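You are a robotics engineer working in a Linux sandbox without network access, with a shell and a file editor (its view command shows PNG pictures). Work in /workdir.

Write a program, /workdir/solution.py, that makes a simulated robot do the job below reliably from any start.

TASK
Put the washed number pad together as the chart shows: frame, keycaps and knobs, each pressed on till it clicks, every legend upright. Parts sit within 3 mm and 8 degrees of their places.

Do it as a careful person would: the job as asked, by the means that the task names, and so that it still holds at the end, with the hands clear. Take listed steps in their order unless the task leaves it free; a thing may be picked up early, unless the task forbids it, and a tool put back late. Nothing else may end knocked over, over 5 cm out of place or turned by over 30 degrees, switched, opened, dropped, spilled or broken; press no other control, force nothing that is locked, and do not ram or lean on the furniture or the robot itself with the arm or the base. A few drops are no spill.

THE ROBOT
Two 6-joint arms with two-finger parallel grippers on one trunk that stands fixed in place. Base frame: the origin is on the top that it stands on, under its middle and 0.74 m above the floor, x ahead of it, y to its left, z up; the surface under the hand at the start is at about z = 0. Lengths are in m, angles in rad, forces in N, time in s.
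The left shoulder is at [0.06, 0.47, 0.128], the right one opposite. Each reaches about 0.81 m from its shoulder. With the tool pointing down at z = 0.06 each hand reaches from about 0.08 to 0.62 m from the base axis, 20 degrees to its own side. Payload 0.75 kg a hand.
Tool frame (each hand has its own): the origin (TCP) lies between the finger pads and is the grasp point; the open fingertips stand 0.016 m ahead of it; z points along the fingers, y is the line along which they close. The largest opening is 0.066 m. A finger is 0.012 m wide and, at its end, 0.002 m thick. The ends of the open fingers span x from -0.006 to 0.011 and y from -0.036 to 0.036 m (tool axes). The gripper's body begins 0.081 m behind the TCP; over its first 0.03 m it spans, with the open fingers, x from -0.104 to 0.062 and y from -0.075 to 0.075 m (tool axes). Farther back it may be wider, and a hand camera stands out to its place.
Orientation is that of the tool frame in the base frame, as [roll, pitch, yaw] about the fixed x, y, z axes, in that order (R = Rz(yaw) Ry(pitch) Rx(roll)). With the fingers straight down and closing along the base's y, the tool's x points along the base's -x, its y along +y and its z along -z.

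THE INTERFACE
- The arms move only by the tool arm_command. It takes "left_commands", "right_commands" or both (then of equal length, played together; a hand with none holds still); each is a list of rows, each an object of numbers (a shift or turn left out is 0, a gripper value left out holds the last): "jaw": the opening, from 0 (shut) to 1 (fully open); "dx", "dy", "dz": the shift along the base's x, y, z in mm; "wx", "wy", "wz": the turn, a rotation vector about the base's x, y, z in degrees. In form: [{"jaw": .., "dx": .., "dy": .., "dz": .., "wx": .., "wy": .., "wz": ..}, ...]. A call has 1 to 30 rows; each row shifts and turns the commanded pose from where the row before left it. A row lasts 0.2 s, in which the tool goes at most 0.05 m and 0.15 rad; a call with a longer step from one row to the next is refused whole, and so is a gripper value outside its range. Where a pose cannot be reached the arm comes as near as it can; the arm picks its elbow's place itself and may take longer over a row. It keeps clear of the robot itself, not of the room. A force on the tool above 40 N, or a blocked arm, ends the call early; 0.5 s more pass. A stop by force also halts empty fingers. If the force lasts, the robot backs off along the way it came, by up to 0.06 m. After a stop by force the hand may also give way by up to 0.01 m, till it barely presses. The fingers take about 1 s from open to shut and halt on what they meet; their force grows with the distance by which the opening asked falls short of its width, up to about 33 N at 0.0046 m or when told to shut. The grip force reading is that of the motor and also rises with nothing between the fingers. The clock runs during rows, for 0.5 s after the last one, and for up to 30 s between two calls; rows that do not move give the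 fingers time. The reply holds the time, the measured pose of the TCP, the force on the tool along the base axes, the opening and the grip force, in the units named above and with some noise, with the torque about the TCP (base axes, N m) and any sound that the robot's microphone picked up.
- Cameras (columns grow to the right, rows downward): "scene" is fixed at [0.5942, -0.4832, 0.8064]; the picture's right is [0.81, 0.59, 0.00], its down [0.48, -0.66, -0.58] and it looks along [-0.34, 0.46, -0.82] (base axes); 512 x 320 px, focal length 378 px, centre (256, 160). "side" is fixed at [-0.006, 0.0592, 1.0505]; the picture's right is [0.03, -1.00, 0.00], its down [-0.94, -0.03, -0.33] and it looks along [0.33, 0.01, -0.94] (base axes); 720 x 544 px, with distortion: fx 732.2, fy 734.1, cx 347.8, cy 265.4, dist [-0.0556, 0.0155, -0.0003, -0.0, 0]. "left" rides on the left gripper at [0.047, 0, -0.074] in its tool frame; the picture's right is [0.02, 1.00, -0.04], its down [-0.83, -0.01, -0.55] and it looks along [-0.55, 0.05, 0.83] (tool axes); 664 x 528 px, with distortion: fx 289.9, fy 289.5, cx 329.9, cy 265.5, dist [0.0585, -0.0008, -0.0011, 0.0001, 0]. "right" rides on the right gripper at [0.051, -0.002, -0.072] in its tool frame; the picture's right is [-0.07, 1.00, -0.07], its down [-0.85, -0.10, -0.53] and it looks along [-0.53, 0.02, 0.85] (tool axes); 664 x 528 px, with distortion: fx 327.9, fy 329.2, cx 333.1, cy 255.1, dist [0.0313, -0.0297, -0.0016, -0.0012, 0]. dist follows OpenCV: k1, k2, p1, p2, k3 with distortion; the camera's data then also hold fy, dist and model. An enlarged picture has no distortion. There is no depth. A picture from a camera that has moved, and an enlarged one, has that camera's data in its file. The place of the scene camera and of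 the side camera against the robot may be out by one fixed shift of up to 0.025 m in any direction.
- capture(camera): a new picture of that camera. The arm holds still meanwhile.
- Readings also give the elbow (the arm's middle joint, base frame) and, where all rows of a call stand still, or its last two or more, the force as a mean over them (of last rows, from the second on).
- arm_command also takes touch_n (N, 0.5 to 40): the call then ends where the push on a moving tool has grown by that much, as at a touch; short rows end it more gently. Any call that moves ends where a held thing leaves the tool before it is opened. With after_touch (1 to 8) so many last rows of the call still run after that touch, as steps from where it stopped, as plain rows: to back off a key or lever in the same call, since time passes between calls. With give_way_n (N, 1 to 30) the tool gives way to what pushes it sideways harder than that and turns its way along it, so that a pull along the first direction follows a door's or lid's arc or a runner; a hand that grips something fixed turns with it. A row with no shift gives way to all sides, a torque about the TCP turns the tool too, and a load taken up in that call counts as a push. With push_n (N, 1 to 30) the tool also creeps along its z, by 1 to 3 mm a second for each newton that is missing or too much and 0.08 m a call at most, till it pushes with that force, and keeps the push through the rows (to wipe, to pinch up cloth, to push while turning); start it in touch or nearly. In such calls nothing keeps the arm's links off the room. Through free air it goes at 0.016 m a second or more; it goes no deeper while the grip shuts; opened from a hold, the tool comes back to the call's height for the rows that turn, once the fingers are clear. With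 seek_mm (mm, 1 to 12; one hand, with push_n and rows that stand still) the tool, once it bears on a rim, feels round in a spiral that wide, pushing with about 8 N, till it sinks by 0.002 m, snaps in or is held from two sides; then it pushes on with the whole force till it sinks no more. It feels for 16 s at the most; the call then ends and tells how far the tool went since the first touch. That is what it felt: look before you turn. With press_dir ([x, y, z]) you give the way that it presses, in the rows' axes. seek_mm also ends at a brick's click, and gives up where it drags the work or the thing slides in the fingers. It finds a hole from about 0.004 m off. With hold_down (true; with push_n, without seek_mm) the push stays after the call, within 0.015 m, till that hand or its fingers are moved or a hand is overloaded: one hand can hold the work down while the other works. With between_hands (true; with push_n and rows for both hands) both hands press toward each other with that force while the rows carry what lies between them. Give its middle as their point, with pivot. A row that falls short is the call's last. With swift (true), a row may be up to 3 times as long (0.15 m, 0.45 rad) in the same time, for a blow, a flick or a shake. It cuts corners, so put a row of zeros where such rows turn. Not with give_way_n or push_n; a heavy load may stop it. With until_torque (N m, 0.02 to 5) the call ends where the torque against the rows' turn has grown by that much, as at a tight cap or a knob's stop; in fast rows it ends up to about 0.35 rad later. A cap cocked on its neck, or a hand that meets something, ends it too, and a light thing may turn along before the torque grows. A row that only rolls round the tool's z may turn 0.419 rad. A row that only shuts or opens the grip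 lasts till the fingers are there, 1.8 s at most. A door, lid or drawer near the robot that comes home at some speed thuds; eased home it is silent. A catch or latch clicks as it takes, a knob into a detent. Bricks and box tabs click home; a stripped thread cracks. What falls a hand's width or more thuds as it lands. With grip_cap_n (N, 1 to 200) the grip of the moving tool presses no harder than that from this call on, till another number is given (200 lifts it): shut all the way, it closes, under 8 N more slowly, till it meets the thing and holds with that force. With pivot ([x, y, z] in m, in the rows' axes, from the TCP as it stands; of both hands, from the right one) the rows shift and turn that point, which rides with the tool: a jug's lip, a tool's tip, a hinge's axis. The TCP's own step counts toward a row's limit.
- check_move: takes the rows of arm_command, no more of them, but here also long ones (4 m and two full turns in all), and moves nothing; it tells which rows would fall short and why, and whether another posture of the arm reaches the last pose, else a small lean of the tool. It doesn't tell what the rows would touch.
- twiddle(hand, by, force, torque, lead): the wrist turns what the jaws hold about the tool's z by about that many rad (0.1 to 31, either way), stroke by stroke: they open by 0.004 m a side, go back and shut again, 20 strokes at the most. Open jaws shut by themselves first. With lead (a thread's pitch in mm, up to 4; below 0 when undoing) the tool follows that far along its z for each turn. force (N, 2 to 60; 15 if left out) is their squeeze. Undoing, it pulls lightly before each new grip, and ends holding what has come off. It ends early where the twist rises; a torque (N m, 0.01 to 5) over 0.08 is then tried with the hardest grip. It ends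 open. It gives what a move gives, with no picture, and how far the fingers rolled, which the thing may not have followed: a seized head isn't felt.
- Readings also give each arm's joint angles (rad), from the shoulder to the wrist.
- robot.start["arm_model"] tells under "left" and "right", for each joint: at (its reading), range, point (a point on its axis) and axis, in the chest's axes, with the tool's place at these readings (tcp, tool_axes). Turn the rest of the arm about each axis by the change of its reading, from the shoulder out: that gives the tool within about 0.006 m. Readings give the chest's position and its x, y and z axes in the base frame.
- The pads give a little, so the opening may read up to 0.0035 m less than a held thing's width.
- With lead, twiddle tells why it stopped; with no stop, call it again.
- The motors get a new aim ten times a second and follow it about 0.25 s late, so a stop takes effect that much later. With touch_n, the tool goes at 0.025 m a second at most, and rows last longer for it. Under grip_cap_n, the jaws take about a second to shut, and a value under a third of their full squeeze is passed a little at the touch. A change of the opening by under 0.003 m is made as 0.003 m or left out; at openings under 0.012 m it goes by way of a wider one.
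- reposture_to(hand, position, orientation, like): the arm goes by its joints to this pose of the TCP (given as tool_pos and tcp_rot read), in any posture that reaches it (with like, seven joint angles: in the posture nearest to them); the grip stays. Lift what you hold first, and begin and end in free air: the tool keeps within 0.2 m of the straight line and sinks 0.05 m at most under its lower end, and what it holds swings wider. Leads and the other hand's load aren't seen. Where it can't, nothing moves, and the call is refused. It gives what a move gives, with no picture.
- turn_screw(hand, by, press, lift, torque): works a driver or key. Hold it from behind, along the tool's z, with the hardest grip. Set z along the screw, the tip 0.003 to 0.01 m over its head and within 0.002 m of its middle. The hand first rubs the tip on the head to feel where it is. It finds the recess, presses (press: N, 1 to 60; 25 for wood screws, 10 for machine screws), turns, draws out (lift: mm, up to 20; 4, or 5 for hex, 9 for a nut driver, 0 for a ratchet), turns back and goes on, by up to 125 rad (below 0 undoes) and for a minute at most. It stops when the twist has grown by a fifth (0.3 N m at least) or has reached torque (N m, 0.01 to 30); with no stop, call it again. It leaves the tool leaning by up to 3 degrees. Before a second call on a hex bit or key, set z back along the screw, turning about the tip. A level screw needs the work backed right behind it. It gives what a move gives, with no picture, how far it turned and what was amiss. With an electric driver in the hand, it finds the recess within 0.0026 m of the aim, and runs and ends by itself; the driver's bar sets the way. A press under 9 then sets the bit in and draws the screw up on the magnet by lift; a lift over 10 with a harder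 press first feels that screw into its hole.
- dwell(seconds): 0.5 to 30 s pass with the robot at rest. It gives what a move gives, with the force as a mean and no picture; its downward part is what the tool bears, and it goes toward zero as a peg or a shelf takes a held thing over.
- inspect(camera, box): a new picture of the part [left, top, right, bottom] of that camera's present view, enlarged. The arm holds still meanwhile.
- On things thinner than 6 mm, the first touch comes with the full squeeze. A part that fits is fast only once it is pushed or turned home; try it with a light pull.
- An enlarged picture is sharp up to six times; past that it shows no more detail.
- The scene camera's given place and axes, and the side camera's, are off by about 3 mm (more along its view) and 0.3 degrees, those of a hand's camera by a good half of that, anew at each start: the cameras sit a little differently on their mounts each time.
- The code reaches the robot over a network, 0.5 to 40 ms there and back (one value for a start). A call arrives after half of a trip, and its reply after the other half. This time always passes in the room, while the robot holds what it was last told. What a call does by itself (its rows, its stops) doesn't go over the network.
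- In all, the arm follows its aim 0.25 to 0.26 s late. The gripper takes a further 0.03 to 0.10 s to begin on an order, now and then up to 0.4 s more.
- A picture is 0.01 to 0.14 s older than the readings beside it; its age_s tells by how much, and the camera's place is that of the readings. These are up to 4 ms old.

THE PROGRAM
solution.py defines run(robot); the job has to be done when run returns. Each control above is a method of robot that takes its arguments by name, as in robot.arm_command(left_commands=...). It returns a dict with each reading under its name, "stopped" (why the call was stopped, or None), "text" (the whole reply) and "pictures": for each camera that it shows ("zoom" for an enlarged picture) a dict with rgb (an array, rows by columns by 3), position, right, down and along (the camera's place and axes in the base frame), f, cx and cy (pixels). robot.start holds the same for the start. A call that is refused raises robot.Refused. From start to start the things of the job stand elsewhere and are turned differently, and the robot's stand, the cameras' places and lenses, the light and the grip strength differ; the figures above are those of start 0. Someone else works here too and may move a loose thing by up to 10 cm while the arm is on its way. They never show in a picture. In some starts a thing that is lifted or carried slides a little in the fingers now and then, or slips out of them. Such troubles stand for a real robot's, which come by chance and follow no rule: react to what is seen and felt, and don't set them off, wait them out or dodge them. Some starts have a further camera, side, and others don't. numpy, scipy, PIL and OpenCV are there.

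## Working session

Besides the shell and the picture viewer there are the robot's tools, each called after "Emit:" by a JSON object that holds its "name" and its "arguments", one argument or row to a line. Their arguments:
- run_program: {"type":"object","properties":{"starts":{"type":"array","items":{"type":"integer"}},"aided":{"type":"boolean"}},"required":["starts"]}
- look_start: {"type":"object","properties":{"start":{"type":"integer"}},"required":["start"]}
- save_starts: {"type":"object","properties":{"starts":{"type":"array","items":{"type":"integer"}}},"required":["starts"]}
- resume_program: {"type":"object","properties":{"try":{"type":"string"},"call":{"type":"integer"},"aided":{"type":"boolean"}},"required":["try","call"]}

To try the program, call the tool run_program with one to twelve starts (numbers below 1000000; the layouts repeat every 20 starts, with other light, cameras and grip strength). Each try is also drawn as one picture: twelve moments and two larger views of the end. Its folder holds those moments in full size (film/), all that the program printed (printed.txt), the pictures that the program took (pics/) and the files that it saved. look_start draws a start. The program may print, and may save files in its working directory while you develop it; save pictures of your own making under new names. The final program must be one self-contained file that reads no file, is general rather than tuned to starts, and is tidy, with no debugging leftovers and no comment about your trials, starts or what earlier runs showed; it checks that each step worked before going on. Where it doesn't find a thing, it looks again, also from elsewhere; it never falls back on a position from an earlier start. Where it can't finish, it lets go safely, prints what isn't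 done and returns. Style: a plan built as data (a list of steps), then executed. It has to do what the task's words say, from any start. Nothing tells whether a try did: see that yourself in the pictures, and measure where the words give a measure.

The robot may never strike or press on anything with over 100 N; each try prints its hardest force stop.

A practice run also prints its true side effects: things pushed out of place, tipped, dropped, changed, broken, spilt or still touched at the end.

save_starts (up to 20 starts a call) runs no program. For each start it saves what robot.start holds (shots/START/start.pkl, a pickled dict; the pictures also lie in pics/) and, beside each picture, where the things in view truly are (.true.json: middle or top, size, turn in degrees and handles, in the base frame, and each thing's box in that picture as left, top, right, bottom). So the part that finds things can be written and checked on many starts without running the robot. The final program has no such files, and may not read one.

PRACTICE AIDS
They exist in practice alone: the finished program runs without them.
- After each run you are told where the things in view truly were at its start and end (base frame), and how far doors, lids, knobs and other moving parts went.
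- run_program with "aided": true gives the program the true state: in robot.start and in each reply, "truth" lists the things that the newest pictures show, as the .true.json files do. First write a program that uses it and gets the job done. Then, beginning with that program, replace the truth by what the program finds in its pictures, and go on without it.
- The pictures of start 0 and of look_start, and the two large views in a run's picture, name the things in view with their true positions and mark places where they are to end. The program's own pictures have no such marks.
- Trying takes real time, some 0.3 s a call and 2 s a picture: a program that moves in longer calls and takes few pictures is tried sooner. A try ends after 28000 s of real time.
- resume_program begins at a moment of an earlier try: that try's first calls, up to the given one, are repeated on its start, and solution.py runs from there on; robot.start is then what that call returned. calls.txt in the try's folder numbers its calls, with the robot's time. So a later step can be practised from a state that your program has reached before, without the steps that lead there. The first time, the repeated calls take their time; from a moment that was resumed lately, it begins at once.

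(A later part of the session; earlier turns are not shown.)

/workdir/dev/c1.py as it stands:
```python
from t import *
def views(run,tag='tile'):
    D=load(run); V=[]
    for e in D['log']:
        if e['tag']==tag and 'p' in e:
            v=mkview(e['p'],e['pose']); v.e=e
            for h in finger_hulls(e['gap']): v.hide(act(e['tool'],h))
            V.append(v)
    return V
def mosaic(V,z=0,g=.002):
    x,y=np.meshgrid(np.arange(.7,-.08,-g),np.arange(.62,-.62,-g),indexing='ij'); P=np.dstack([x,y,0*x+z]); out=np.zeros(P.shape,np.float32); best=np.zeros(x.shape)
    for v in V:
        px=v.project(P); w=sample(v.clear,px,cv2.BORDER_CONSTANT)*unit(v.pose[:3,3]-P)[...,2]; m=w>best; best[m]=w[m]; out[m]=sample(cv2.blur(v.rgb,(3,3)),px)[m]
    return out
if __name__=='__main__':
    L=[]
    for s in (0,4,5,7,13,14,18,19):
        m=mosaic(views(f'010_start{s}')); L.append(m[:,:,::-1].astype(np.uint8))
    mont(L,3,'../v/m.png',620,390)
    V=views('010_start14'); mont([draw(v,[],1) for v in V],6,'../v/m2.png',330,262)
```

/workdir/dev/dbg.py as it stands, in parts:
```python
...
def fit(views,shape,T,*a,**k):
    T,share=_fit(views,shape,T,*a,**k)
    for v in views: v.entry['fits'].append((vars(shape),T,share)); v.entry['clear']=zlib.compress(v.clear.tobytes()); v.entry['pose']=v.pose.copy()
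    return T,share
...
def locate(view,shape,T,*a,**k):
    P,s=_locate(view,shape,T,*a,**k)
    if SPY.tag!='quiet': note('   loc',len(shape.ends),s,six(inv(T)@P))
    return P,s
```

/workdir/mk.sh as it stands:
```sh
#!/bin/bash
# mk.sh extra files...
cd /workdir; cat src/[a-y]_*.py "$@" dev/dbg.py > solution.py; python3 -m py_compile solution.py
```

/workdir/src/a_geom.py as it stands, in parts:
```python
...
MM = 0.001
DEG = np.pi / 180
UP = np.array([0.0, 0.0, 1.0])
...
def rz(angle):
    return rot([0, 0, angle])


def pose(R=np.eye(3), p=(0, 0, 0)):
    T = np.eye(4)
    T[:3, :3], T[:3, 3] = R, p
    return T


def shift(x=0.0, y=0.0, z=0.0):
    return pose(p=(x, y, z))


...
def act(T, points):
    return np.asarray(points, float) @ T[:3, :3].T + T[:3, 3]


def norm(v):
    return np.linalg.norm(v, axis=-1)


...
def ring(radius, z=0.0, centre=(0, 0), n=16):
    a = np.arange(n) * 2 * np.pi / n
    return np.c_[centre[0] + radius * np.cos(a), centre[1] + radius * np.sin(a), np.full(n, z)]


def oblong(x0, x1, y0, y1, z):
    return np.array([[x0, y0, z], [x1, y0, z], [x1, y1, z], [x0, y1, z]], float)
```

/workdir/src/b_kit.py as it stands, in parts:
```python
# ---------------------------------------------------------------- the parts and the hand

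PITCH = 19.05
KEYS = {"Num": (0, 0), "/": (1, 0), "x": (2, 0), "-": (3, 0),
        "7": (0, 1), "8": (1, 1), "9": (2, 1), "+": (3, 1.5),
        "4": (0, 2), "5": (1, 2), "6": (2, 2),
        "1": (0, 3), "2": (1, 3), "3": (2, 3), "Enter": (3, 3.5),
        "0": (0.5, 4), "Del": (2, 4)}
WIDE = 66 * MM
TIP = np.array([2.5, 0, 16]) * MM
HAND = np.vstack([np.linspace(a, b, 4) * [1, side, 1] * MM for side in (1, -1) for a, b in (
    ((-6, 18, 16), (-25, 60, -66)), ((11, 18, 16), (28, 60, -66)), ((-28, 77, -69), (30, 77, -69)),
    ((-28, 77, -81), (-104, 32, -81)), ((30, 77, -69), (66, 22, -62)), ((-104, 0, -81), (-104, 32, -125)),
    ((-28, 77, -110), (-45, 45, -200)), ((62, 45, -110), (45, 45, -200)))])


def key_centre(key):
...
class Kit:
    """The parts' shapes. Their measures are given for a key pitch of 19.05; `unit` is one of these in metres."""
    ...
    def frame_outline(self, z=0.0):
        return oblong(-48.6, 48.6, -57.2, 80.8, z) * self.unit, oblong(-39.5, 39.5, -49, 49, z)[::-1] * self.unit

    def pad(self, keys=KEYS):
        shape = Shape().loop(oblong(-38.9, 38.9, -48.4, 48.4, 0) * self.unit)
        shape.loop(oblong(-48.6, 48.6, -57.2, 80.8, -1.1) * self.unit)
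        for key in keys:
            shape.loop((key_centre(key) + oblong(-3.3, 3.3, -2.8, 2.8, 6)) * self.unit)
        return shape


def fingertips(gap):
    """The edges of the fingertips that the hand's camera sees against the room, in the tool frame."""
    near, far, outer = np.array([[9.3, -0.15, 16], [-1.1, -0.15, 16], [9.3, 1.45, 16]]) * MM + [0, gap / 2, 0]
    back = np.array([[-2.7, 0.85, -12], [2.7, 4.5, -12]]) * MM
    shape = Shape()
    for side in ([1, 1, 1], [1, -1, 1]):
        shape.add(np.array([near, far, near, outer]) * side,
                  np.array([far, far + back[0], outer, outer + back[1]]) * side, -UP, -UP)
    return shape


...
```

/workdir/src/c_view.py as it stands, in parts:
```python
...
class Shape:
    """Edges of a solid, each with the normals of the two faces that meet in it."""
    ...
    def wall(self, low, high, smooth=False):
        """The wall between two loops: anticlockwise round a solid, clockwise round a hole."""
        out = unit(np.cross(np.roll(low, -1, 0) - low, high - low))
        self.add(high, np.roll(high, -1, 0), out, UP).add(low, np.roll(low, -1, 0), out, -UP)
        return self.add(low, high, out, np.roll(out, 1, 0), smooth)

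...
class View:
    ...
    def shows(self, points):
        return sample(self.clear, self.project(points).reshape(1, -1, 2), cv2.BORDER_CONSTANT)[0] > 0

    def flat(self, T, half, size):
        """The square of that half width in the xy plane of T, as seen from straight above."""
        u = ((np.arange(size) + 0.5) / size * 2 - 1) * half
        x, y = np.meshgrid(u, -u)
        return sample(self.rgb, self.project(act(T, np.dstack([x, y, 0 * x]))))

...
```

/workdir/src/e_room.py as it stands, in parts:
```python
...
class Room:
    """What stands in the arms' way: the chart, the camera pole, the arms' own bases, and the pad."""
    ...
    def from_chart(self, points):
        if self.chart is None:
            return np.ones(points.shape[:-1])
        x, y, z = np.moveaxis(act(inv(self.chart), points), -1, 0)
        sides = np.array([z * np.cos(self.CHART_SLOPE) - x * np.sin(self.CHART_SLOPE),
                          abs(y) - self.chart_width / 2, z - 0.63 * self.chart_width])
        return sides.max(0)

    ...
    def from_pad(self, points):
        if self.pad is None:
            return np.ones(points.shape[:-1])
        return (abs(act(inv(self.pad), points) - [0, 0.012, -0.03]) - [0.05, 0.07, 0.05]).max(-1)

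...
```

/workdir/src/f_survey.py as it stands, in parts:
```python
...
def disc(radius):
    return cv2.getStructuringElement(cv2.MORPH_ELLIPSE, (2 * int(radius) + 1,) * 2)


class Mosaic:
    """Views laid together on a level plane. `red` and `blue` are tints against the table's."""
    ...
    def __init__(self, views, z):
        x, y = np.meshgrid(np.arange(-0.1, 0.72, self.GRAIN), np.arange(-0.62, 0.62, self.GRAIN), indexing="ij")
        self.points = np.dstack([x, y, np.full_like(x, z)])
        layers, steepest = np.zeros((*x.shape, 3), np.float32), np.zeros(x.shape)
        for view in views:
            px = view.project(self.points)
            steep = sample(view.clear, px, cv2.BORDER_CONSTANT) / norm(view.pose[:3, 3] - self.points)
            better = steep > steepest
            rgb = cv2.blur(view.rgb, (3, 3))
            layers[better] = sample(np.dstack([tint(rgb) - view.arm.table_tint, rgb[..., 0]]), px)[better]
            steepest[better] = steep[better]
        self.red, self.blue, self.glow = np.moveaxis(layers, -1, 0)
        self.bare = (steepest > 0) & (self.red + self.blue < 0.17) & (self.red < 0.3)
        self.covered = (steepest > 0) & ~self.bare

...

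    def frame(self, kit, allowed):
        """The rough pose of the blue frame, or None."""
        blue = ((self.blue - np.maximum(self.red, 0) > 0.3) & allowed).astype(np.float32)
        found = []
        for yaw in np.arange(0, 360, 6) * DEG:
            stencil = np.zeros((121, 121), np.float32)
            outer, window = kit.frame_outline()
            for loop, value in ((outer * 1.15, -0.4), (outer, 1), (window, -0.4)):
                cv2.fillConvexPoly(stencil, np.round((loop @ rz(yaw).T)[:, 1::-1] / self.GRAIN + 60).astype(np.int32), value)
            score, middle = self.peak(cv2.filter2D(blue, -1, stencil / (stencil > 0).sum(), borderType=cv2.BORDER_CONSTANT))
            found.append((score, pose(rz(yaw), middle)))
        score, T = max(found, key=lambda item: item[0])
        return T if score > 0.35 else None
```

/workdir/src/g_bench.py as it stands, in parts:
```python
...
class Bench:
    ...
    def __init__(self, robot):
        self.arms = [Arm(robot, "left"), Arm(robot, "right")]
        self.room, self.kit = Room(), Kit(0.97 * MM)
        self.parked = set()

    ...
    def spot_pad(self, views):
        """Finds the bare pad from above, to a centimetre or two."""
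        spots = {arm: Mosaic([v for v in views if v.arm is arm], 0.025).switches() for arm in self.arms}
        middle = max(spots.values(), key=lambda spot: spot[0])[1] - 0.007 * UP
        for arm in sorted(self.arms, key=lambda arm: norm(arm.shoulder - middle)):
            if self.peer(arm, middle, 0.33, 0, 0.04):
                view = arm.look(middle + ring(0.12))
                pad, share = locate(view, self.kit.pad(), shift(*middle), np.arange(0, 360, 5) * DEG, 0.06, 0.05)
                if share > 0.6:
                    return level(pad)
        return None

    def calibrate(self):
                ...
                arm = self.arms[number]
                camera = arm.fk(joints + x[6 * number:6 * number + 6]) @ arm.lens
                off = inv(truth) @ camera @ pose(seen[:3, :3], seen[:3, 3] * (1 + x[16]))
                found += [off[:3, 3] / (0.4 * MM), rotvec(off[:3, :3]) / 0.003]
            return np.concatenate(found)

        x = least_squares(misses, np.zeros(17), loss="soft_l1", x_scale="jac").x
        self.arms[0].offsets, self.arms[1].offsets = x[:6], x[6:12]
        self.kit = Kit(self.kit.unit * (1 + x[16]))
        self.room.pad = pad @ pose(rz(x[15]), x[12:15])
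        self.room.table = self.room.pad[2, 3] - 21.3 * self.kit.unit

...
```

```bash
cd /workdir; cat > src/b_hand.py <<'E'
# ---------------------------------------------------------------- the hand

WIDE = 66 * MM
TIP = np.array([2.5, 0, 16]) * MM
SQUEEZE = 2.3 * MM
HAND = np.vstack([np.linspace(a, b, 4) * [1, side, 1] * MM for side in (1, -1) for a, b in (
    ((-6, 18, 16), (-25, 60, -66)), ((11, 18, 16), (28, 60, -66)), ((-28, 77, -69), (30, 77, -69)),
    ((-28, 77, -81), (-104, 32, -81)), ((30, 77, -69), (66, 22, -62)), ((-104, 0, -81), (-104, 32, -125)),
    ((-28, 77, -110), (-45, 45, -200)), ((62, 45, -110), (45, 45, -200)))])


E
python3 - <<'E'
s=open('src/b_kit.py').read(); open('src/b_hand.py','a').write(s[s.index('def fingertips'):])
leg=open('dev/legends.txt').read()
open('src/cc_parts.py','w').write('''# ---------------------------------------------------------------- the parts

# The parts' measures are those of a pad with this key pitch; `unit` is what one of them is in metres.
PITCH = 19.05
KEYS = {"Num": (0, 0), "/": (1, 0), "x": (2, 0), "-": (3, 0),
        "7": (0, 1), "8": (1, 1), "9": (2, 1), "+": (3, 1.5),
        "4": (0, 2), "5": (1, 2), "6": (2, 2),
        "1": (0, 3), "2": (1, 3), "3": (2, 3), "Enter": (3, 3.5),
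        "0": (0.5, 4), "Del": (2, 4)}
LIGHT_INK = ("Num", "/", "x", "-", "+", "Enter")
SHAFTS = {"left knob": (-21.8, 65.6), "right knob": (21.8, 65.6)}
PINS = [(x, y) for x in (-43.85, 43.85) for y in (-52.55, 75.5)]
PLATE_HEIGHT = 21.3

# The outlines of the upright legends: loops of x, y bytes in twentieths of a unit, in base 85.
'''+leg+'''

class Part:
    """A part to be pressed on. Its origin is in its underside; `pose` is where it was last seen.

    Heights over the pad's plate: it first meets its seat at `meets`, rests loosely at `rests` and is fast at `home`.
    """

    turns = [0.0]
    travel = 0.0

    def __init__(self, name, unit, centre, height, meets, rests, home):
        self.name, self.unit, self.pose, self.fast = name, unit, None, False
        self.centre = np.array(centre[:2]) * unit
        self.height, self.meets, self.rests, self.home = (z * unit for z in (height, meets, rests, home))

    def seat(self, pad, z):
        return pad @ shift(*self.centre, z)

    def corners(self):
        return np.vstack(self.solids)

    def radius(self):
        return norm(self.corners()[:, :2]).max()

    def press_points(self):
        return [self.height * UP]

    def measure(self, view, T, radius, turn=0, tilt_doubt=0.01):
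        """Its pose in a view, within that distance and so many degrees of T, or None."""
        yaws = np.linspace(-turn, turn, 1 + 2 * int(turn / 4)) * DEG
        T, share = locate(view, self.shape, T, yaws, radius, 0, tilt_doubt)
        return T if share > 0.55 else None


class Cap(Part):
    def __init__(self, key, unit):
        column, row = KEYS[key]
        super().__init__(key, unit, ((column - 1.5) * PITCH, (2 - row) * PITCH), 12, 10, 7.7, 6.7)
        self.travel = 4 * unit
        x, y = self.stretch = [PITCH * (place % 1) for place in KEYS[key]]
        low, self.top = (oblong(-a - x, a + x, -a - y, a + y, z) * unit for a, z in ((9, 0), (7.05, 12)))
        self.solids = [np.vstack([low, self.top])]
        self.outline, self.shape = Shape().wall(low, self.top), Shape().wall(low, self.top)
        loops = [np.frombuffer(base64.b85decode(text), np.int8).reshape(-1, 2) for text in LEGENDS[key].split()]
        for loop in loops:
            self.shape.loop(np.c_[loop / 20, np.full(len(loop), 12)] * unit)
        ink = cv2.fillPoly(np.zeros((264, 264), np.float32), [loop * [1, -1] + 132 for loop in loops], 1)
        ink = cv2.GaussianBlur(cv2.resize(ink, (44, 44), interpolation=cv2.INTER_AREA), (0, 0), 0.9)
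        self.ink = self.pattern(ink) * (1 if key in LIGHT_INK else -1)

    @staticmethod
    def pattern(image):
        image = image - cv2.GaussianBlur(image, (0, 0), 8)
        return (image - image.mean()) / (image.std() + 1e-6)

    def likeness(self, view, T):
        """How well the top of a cap at T shows this legend, from -1 to 1."""
        face = view.flat(T @ shift(z=self.height), 6.6 * self.unit, 44)[..., 1]
        return np.mean(self.pattern(face) * self.ink)

    def read(self, view, T):
        """The likeness and the pose of the best way round for this legend."""
        quarters = (0, 2) if any(self.stretch) else (0, 1, 2, 3)
        poses = [T @ pose(rz(k * np.pi / 2)) for k in quarters]
        return max(((self.likeness(view, P), P) for P in poses), key=lambda item: item[0])

    def measure(self, view, T, radius, turn=0, tilt_doubt=0.01):
        yaws = np.linspace(-turn, turn, 1 + 2 * int(turn / 5)) * DEG
        for shape in (self.outline, self.shape):
            likeness, seen = self.read(view, locate(view, shape, T, yaws, radius, 0, tilt_doubt)[0])
            if likeness > 0.6:
                seen, _ = fit([view], self.shape, seen, np.array([0.005] * 3 + [tilt_doubt] * 2 + [0.1]), (3, 2))
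                if self.likeness(view, seen) > 0.82:
                    return seen
        return None

    def grips(self):
        """Yields the fingertips' place, the tool's yaw, the width there, and a cost."""
        for k in range(4):
            yield 6.5 * self.unit * UP, k * np.pi / 2, (15.9 + 2 * self.stretch[1 - k % 2]) * self.unit, 0.0


class Knob(Part):
    turns = np.arange(0, 360, 30) * DEG

    def __init__(self, name, unit):
        super().__init__(name, unit, SHAFTS[name], 15, 18, 12, 8)
        low, self.top = ring(8.9, 0, n=24) * unit, ring(8.9, 15, n=24) * unit
        self.solids = [np.vstack([low, self.top])]
        self.shape = Shape().loop(self.top)

    def measure(self, view, T, radius, turn=0, tilt_doubt=0.01):
        seen = super().measure(view, T, radius, 0, 0.003)
        return None if seen is None else pose(T[:3, :3], seen[:3, 3])

    def grips(self):
        for yaw in self.turns:
            yield 6 * self.unit * UP, yaw, 17.8 * self.unit, 0.0


class Frame(Part):
    def __init__(self, unit):
        super().__init__("frame", unit, (0, 0), 7.6, 3.5, 0.5, -1.1)
        outer = [oblong(-48.55, 48.55, -57.4, 81.4, z) * unit for z in (0, 7.6)]
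        window = [oblong(-39.6, 39.6, -49.05, 49.05, z) * unit for z in (0, 7.6)]
        self.outer, self.window = outer[1], window[1]
        self.solids = [np.vstack([loop[[k, k - 1]] for loop in outer + window]) for k in range(4)]
        self.shape = Shape().wall(*outer).wall(*(loop[::-1] for loop in window))
        for centre in SHAFTS.values():
            self.shape.loop(ring(4.12, 7.6, centre) * unit)
        for centre in PINS:
            self.shape.loop(ring(2.02, 7.6, centre, 8) * unit)

    def corners(self):
        return np.vstack([np.linspace(self.outer[k - 1], self.outer[k], 6) for k in range(4)]) - self.height * UP

    def press_points(self):
        return [np.array([x, y, 7.6]) * self.unit for x, y in ((44.5, 12), (-44.5, 12), (0, 72), (0, -53.5))]

    def grips(self):
        for side in (-1, 1):
            for facing in (-1, 1):
                for y in (-28, -3, 25):
                    yield (np.array([side * 44.08, y, 1.6]) * self.unit, -facing * np.pi / 2, 8.95 * self.unit,
                           abs(y - 11 - 14 * facing) / 40)
            yield np.array([0, -53.2, 1.6]) * self.unit, (1 + side) * np.pi / 2, 8.35 * self.unit, 1.5
            yield np.array([0, 65.2, 1.6]) * self.unit, (1 + side) * np.pi / 2, 32.35 * self.unit, 1.5


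def pad_shape(unit, fitted=()):
    """The pad's edges with these parts on it. Its origin is the middle of the keys, on the plate."""
    shape, fitted = Shape(), {part.name: part for part in fitted}
    if "frame" in fitted:
        shape.loop(fitted["frame"].outer + fitted["frame"].home * UP)
        shape.loop(fitted["frame"].window + fitted["frame"].home * UP)
    else:
        shape.loop(oblong(-38.9, 38.9, -48.4, 48.4, 0) * unit).loop(oblong(-48.6, 48.6, -57.2, 80.8, -1.1) * unit)
    for key, (column, row) in KEYS.items():
        if key in fitted:
            shape.loop(act(fitted[key].seat(np.eye(4), fitted[key].home), fitted[key].top))
        else:
            shape.loop((oblong(-3.3, 3.3, -2.8, 2.8, 6) + [(column - 1.5) * PITCH, (2 - row) * PITCH, 0]) * unit)
    return shape


''')
s=open('src/f_survey.py').read()
s=s.replace("def frame(self, kit, allowed)","def frame(self, frame, allowed)").replace("            outer, window = kit.frame_outline()\n","").replace("((outer * 1.15, -0.4), (outer, 1), (window, -0.4))","((frame.outer * 1.15, -0.4), (frame.outer, 1), (frame.window, -0.4))")
s=s.replace("rgb[..., 0]]), px)","cv2.dilate(view.rgb[..., 0], disc(2))]), px)")
s=s.rstrip('\n')+'''

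    def blobs(self, allowed):
        """Places where a small part may lie: small things on the table, and small bright ones on anything else."""
        bright = self.glow > 1.7 * cv2.morphologyEx(self.glow, cv2.MORPH_OPEN, disc(7)) + 5
        places = []
        for mask, least in ((cv2.morphologyEx(self.covered.astype(np.uint8), cv2.MORPH_OPEN, disc(1)), 30),
                            (cv2.dilate((bright & self.covered).astype(np.uint8), disc(1)), 8)):
            _, _, stats, centres = cv2.connectedComponentsWithStats(mask * allowed)
            for area, (column, row) in zip(stats[:, 4], centres):
                if least < area < 400:
                    place = self.points[0, 0] + np.array([row, column, 0]) * self.GRAIN
                    if all(norm(place - other) > 14 * MM for other in places):
                        places.append(place)
        return places


def identify(view, place, parts):
    """Which of these caps and knobs stands upright near that place: (how surely, part, pose), or None."""
    found, outlines = [], {}
    for part in parts:
        if isinstance(part, Cap):
            kind = tuple(part.stretch)
            if kind not in outlines:
                yaws = np.arange(0, 180 if any(kind) else 90, 6) * DEG
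                outlines[kind] = locate(view, part.outline, shift(*place), yaws, 8 * MM)[0]
            likeness, T = part.read(view, outlines[kind])
            found.append((likeness, part, T))
        else:
            T, share = locate(view, part.shape, shift(*place), [0], 8 * MM)
            found.append((0.8 * share, part, T))
    best = max(found, key=lambda item: item[0])
    return best if best[0] > 0.6 else None


'''
open('src/f_survey.py','w').write(s)
s=open('src/g_bench.py').read()
s=s.replace("self.room, self.kit = Room(), Kit(0.97 * MM)","self.room, self.unit, self.parts = Room(), 0.97 * MM, {}").replace("self.kit.pad()","pad_shape(self.unit)").replace("self.kit = Kit(self.kit.unit * (1 + x[16]))","self.unit *= 1 + x[16]").replace("21.3 * self.kit.unit","PLATE_HEIGHT * self.unit")
open('src/g_bench.py','w').write(s)
E
rm src/b_kit.py; sed -i 's/\[a-y\]_\*/[a-y]*_*/' mk.sh dev/t.py; mv src/cc_parts.py src/d_aparts.py; ls src; cd dev; cat > c7.py <<'E'
from c1 import *
class A: pass
for s in sys.argv[1:]:
    V=views(s); e=V[0].e; u,table=e['unit'],e['table']; R=Room(); R.__dict__.update(e['room'])
    for v in V: v.arm=A(); v.arm.table_tint=v.e['tint']
    parts=[Cap(k,u) for k in KEYS]+[Knob('left knob',u)]; t0=time.time()
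    M=Mosaic(V,table+.008); ok=(R.from_chart(M.points)>0)&(R.from_pad(M.points)>.004); o=[]
    for p in M.blobs(ok):
        W=[v for v in V if v.shows(p+ring(.018)).all()]
        if not W: o.append('noview'+str(p[:2].round(2))); continue
        v=min(W,key=lambda v:norm(v.pose[:3,3]-p)); r=identify(v,p-.008*UP,parts)
        if r and isinstance(r[1],Cap): sec=max(q.read(v,r[2])[0] for q in parts[:17] if q is not r[1] and q.stretch==r[1].stretch or q.name=='x' and r[1].name=='0')
        o.append('%s:%.2f/%.2f'%(r[1].name,r[0],sec) if r else '?'+str(p[:2].round(2)))
    print(s,round(time.time()-t0),' '.join(o))
E
python3 c7.py 011_start{0,5,14,18}
```

```text
a_geom.py
b_hand.py
c_view.py
d_aparts.py
d_arm.py
e_room.py
f_survey.py
g_bench.py
011_start0 14 6:0.89/0.78 1:0.99/0.53 Del:0.98/0.34 -:0.91/0.26 left knob:0.80/0.26 noview[ 0.27 -0.24] 2:0.97/0.70 8:0.97/0.80 3:0.99/0.85 /:0.99/0.52 9:0.96/0.77 x:0.97/0.40 left knob:0.80/0.40 noview[0.39 0.61] Enter:0.91/0.29 7:0.98/0.66 5:0.95/0.72 +:0.96/0.35 Num:0.78/0.53 noview[0.5  0.62] noview[ 0.56 -0.62] ?[ 0.61 -0.29] ?[0.68 0.26] noview[-0.06 -0.48] noview[-0.05 -0.35] noview[-0.05 -0.32] noview[-0.05  0.42] noview[-0.05 -0.28] noview[-0.04  0.46] noview[-0.05  0.55] noview[-0.02 -0.5 ] ?[-0.02  0.48] noview[-0.   -0.51] noview[0.02 0.58] ?[ 0.01 -0.01] ?[ 0.04 -0.02] noview[ 0.09 -0.56] ?[0.1  0.46] ?[0.11 0.54] 4:0.99/0.49 noview[0.29 0.6 ] ?[0.42 0.38] noview[0.43 0.61] ?[0.47 0.27] ?[ 0.49 -0.02] ?[0.49 0.41] ?[ 0.56 -0.29] noview[ 0.63 -0.29] noview[0.71 0.23]
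011_start5 14 9:0.98/0.78 left knob:0.67/0.78 Enter:0.96/0.35 2:0.96/0.76 +:0.97/0.30 6:0.82/0.71 -:0.91/0.38 5:0.99/0.75 3:0.97/0.83 Num:0.94/0.51 8:0.94/0.79 /:0.99/0.50 x:0.88/0.40 4:0.98/0.48 1:0.93/0.58 0:0.95/0.05 7:0.98/0.61 Del:0.87/0.45 left knob:0.80/0.45 ?[ 0.61 -0.36] noview[-0.05 -0.4 ] noview[-0.03  0.37] noview[-0.03  0.39] ?[0.02 0.01] ?[-0.02  0.05] ?[-0.   -0.51] ?[0.   0.37] ?[ 0.01 -0.  ] noview[ 0.02 -0.61] ?[ 0.02 -0.58] ?[ 0.03 -0.  ] noview[0.14 0.61] noview[0.16 0.56] noview[0.2  0.58] noview[0.32 0.57] ?[0.39 0.04] ?[0.41 0.54] ?[0.42 0.03] noview[0.45 0.56] ?[0.5 0. ] ?[ 0.53 -0.34] noview[ 0.64 -0.36] noview[0.65 0.52] noview[0.65 0.55] noview[0.67 0.06]
011_start14 17 +:0.95/0.27 x:0.98/0.35 8:0.98/0.82 /:0.94/0.50 2:0.99/0.73 6:0.99/0.76 1:0.99/0.53 Enter:0.91/0.34 0:0.98/0.05 left knob:0.80/0.05 9:0.97/0.72 -:0.78/0.23 7:0.97/0.64 5:0.99/0.75 Num:0.96/0.47 left knob:0.80/0.47 Del:0.97/0.35 4:0.96/0.47 ?[0.42 0.05] 3:0.87/0.78 noview[0.64 0.42] noview[-0.05 -0.55] noview[-0.04  0.43] noview[-0.04  0.37] noview[-0.04  0.41] ?[-0.01  0.02] noview[ 0.   -0.58] ?[-0.01 -0.52] ?[ 0.01 -0.01] ?[0.01 0.37] noview[0.01 0.54] ?[ 0.02 -0.55] ?[0.03 0.01] ?[ 0.04 -0.58] ?[ 0.04 -0.04] left knob:0.60/0.78 ?[0.1  0.37] left knob:0.67/0.78 ?[0.11 0.47] noview[0.12 0.61] noview[ 0.12 -0.58] noview[ 0.14 -0.58] noview[ 0.16 -0.57] ?[0.31 0.26] ?[0.37 0.28] ?[0.44 0.01] ?[ 0.48 -0.11] ?[ 0.64 -0.28] ?[ 0.65 -0.21] noview[ 0.7  -0.34]
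011_start18 13 6:0.99/0.77 4:0.97/0.49 0:0.99/0.06 8:0.87/0.78 3:0.94/0.83 x:0.81/0.37 2:0.99/0.74 noview[ 0.17 -0.19] left knob:0.80/0.74 /:0.98/0.56 5:0.95/0.71 Enter:0.93/0.32 9:0.95/0.70 left knob:0.80/0.70 -:0.83/0.22 1:0.98/0.52 Num:0.91/0.44 +:0.96/0.28 Del:0.95/0.39 noview[-0.03 -0.5 ] noview[-0.02 -0.05] noview[-0.02 -0.02] ?[-0.   -0.01] noview[-0.01  0.01] noview[-0.02  0.05] noview[-0.01 -0.07] ?[-0.01 -0.52] noview[-0.    0.37] ?[ 0.   -0.04] noview[0.01 0.55] left knob:0.63/0.39 ?[0.03 0.12] noview[0.05 0.6 ] ?[0.09 0.1 ] left knob:0.60/0.39 ?[0.15 0.57] noview[0.22 0.61] ?[0.41 0.01] ?[ 0.42 -0.09] noview[0.47 0.61] ?[ 0.6  -0.09] noview[ 0.7  -0.59] ?[0.69 0.39] noview[ 0.7  -0.47] noview[ 0.71 -0.45]
```

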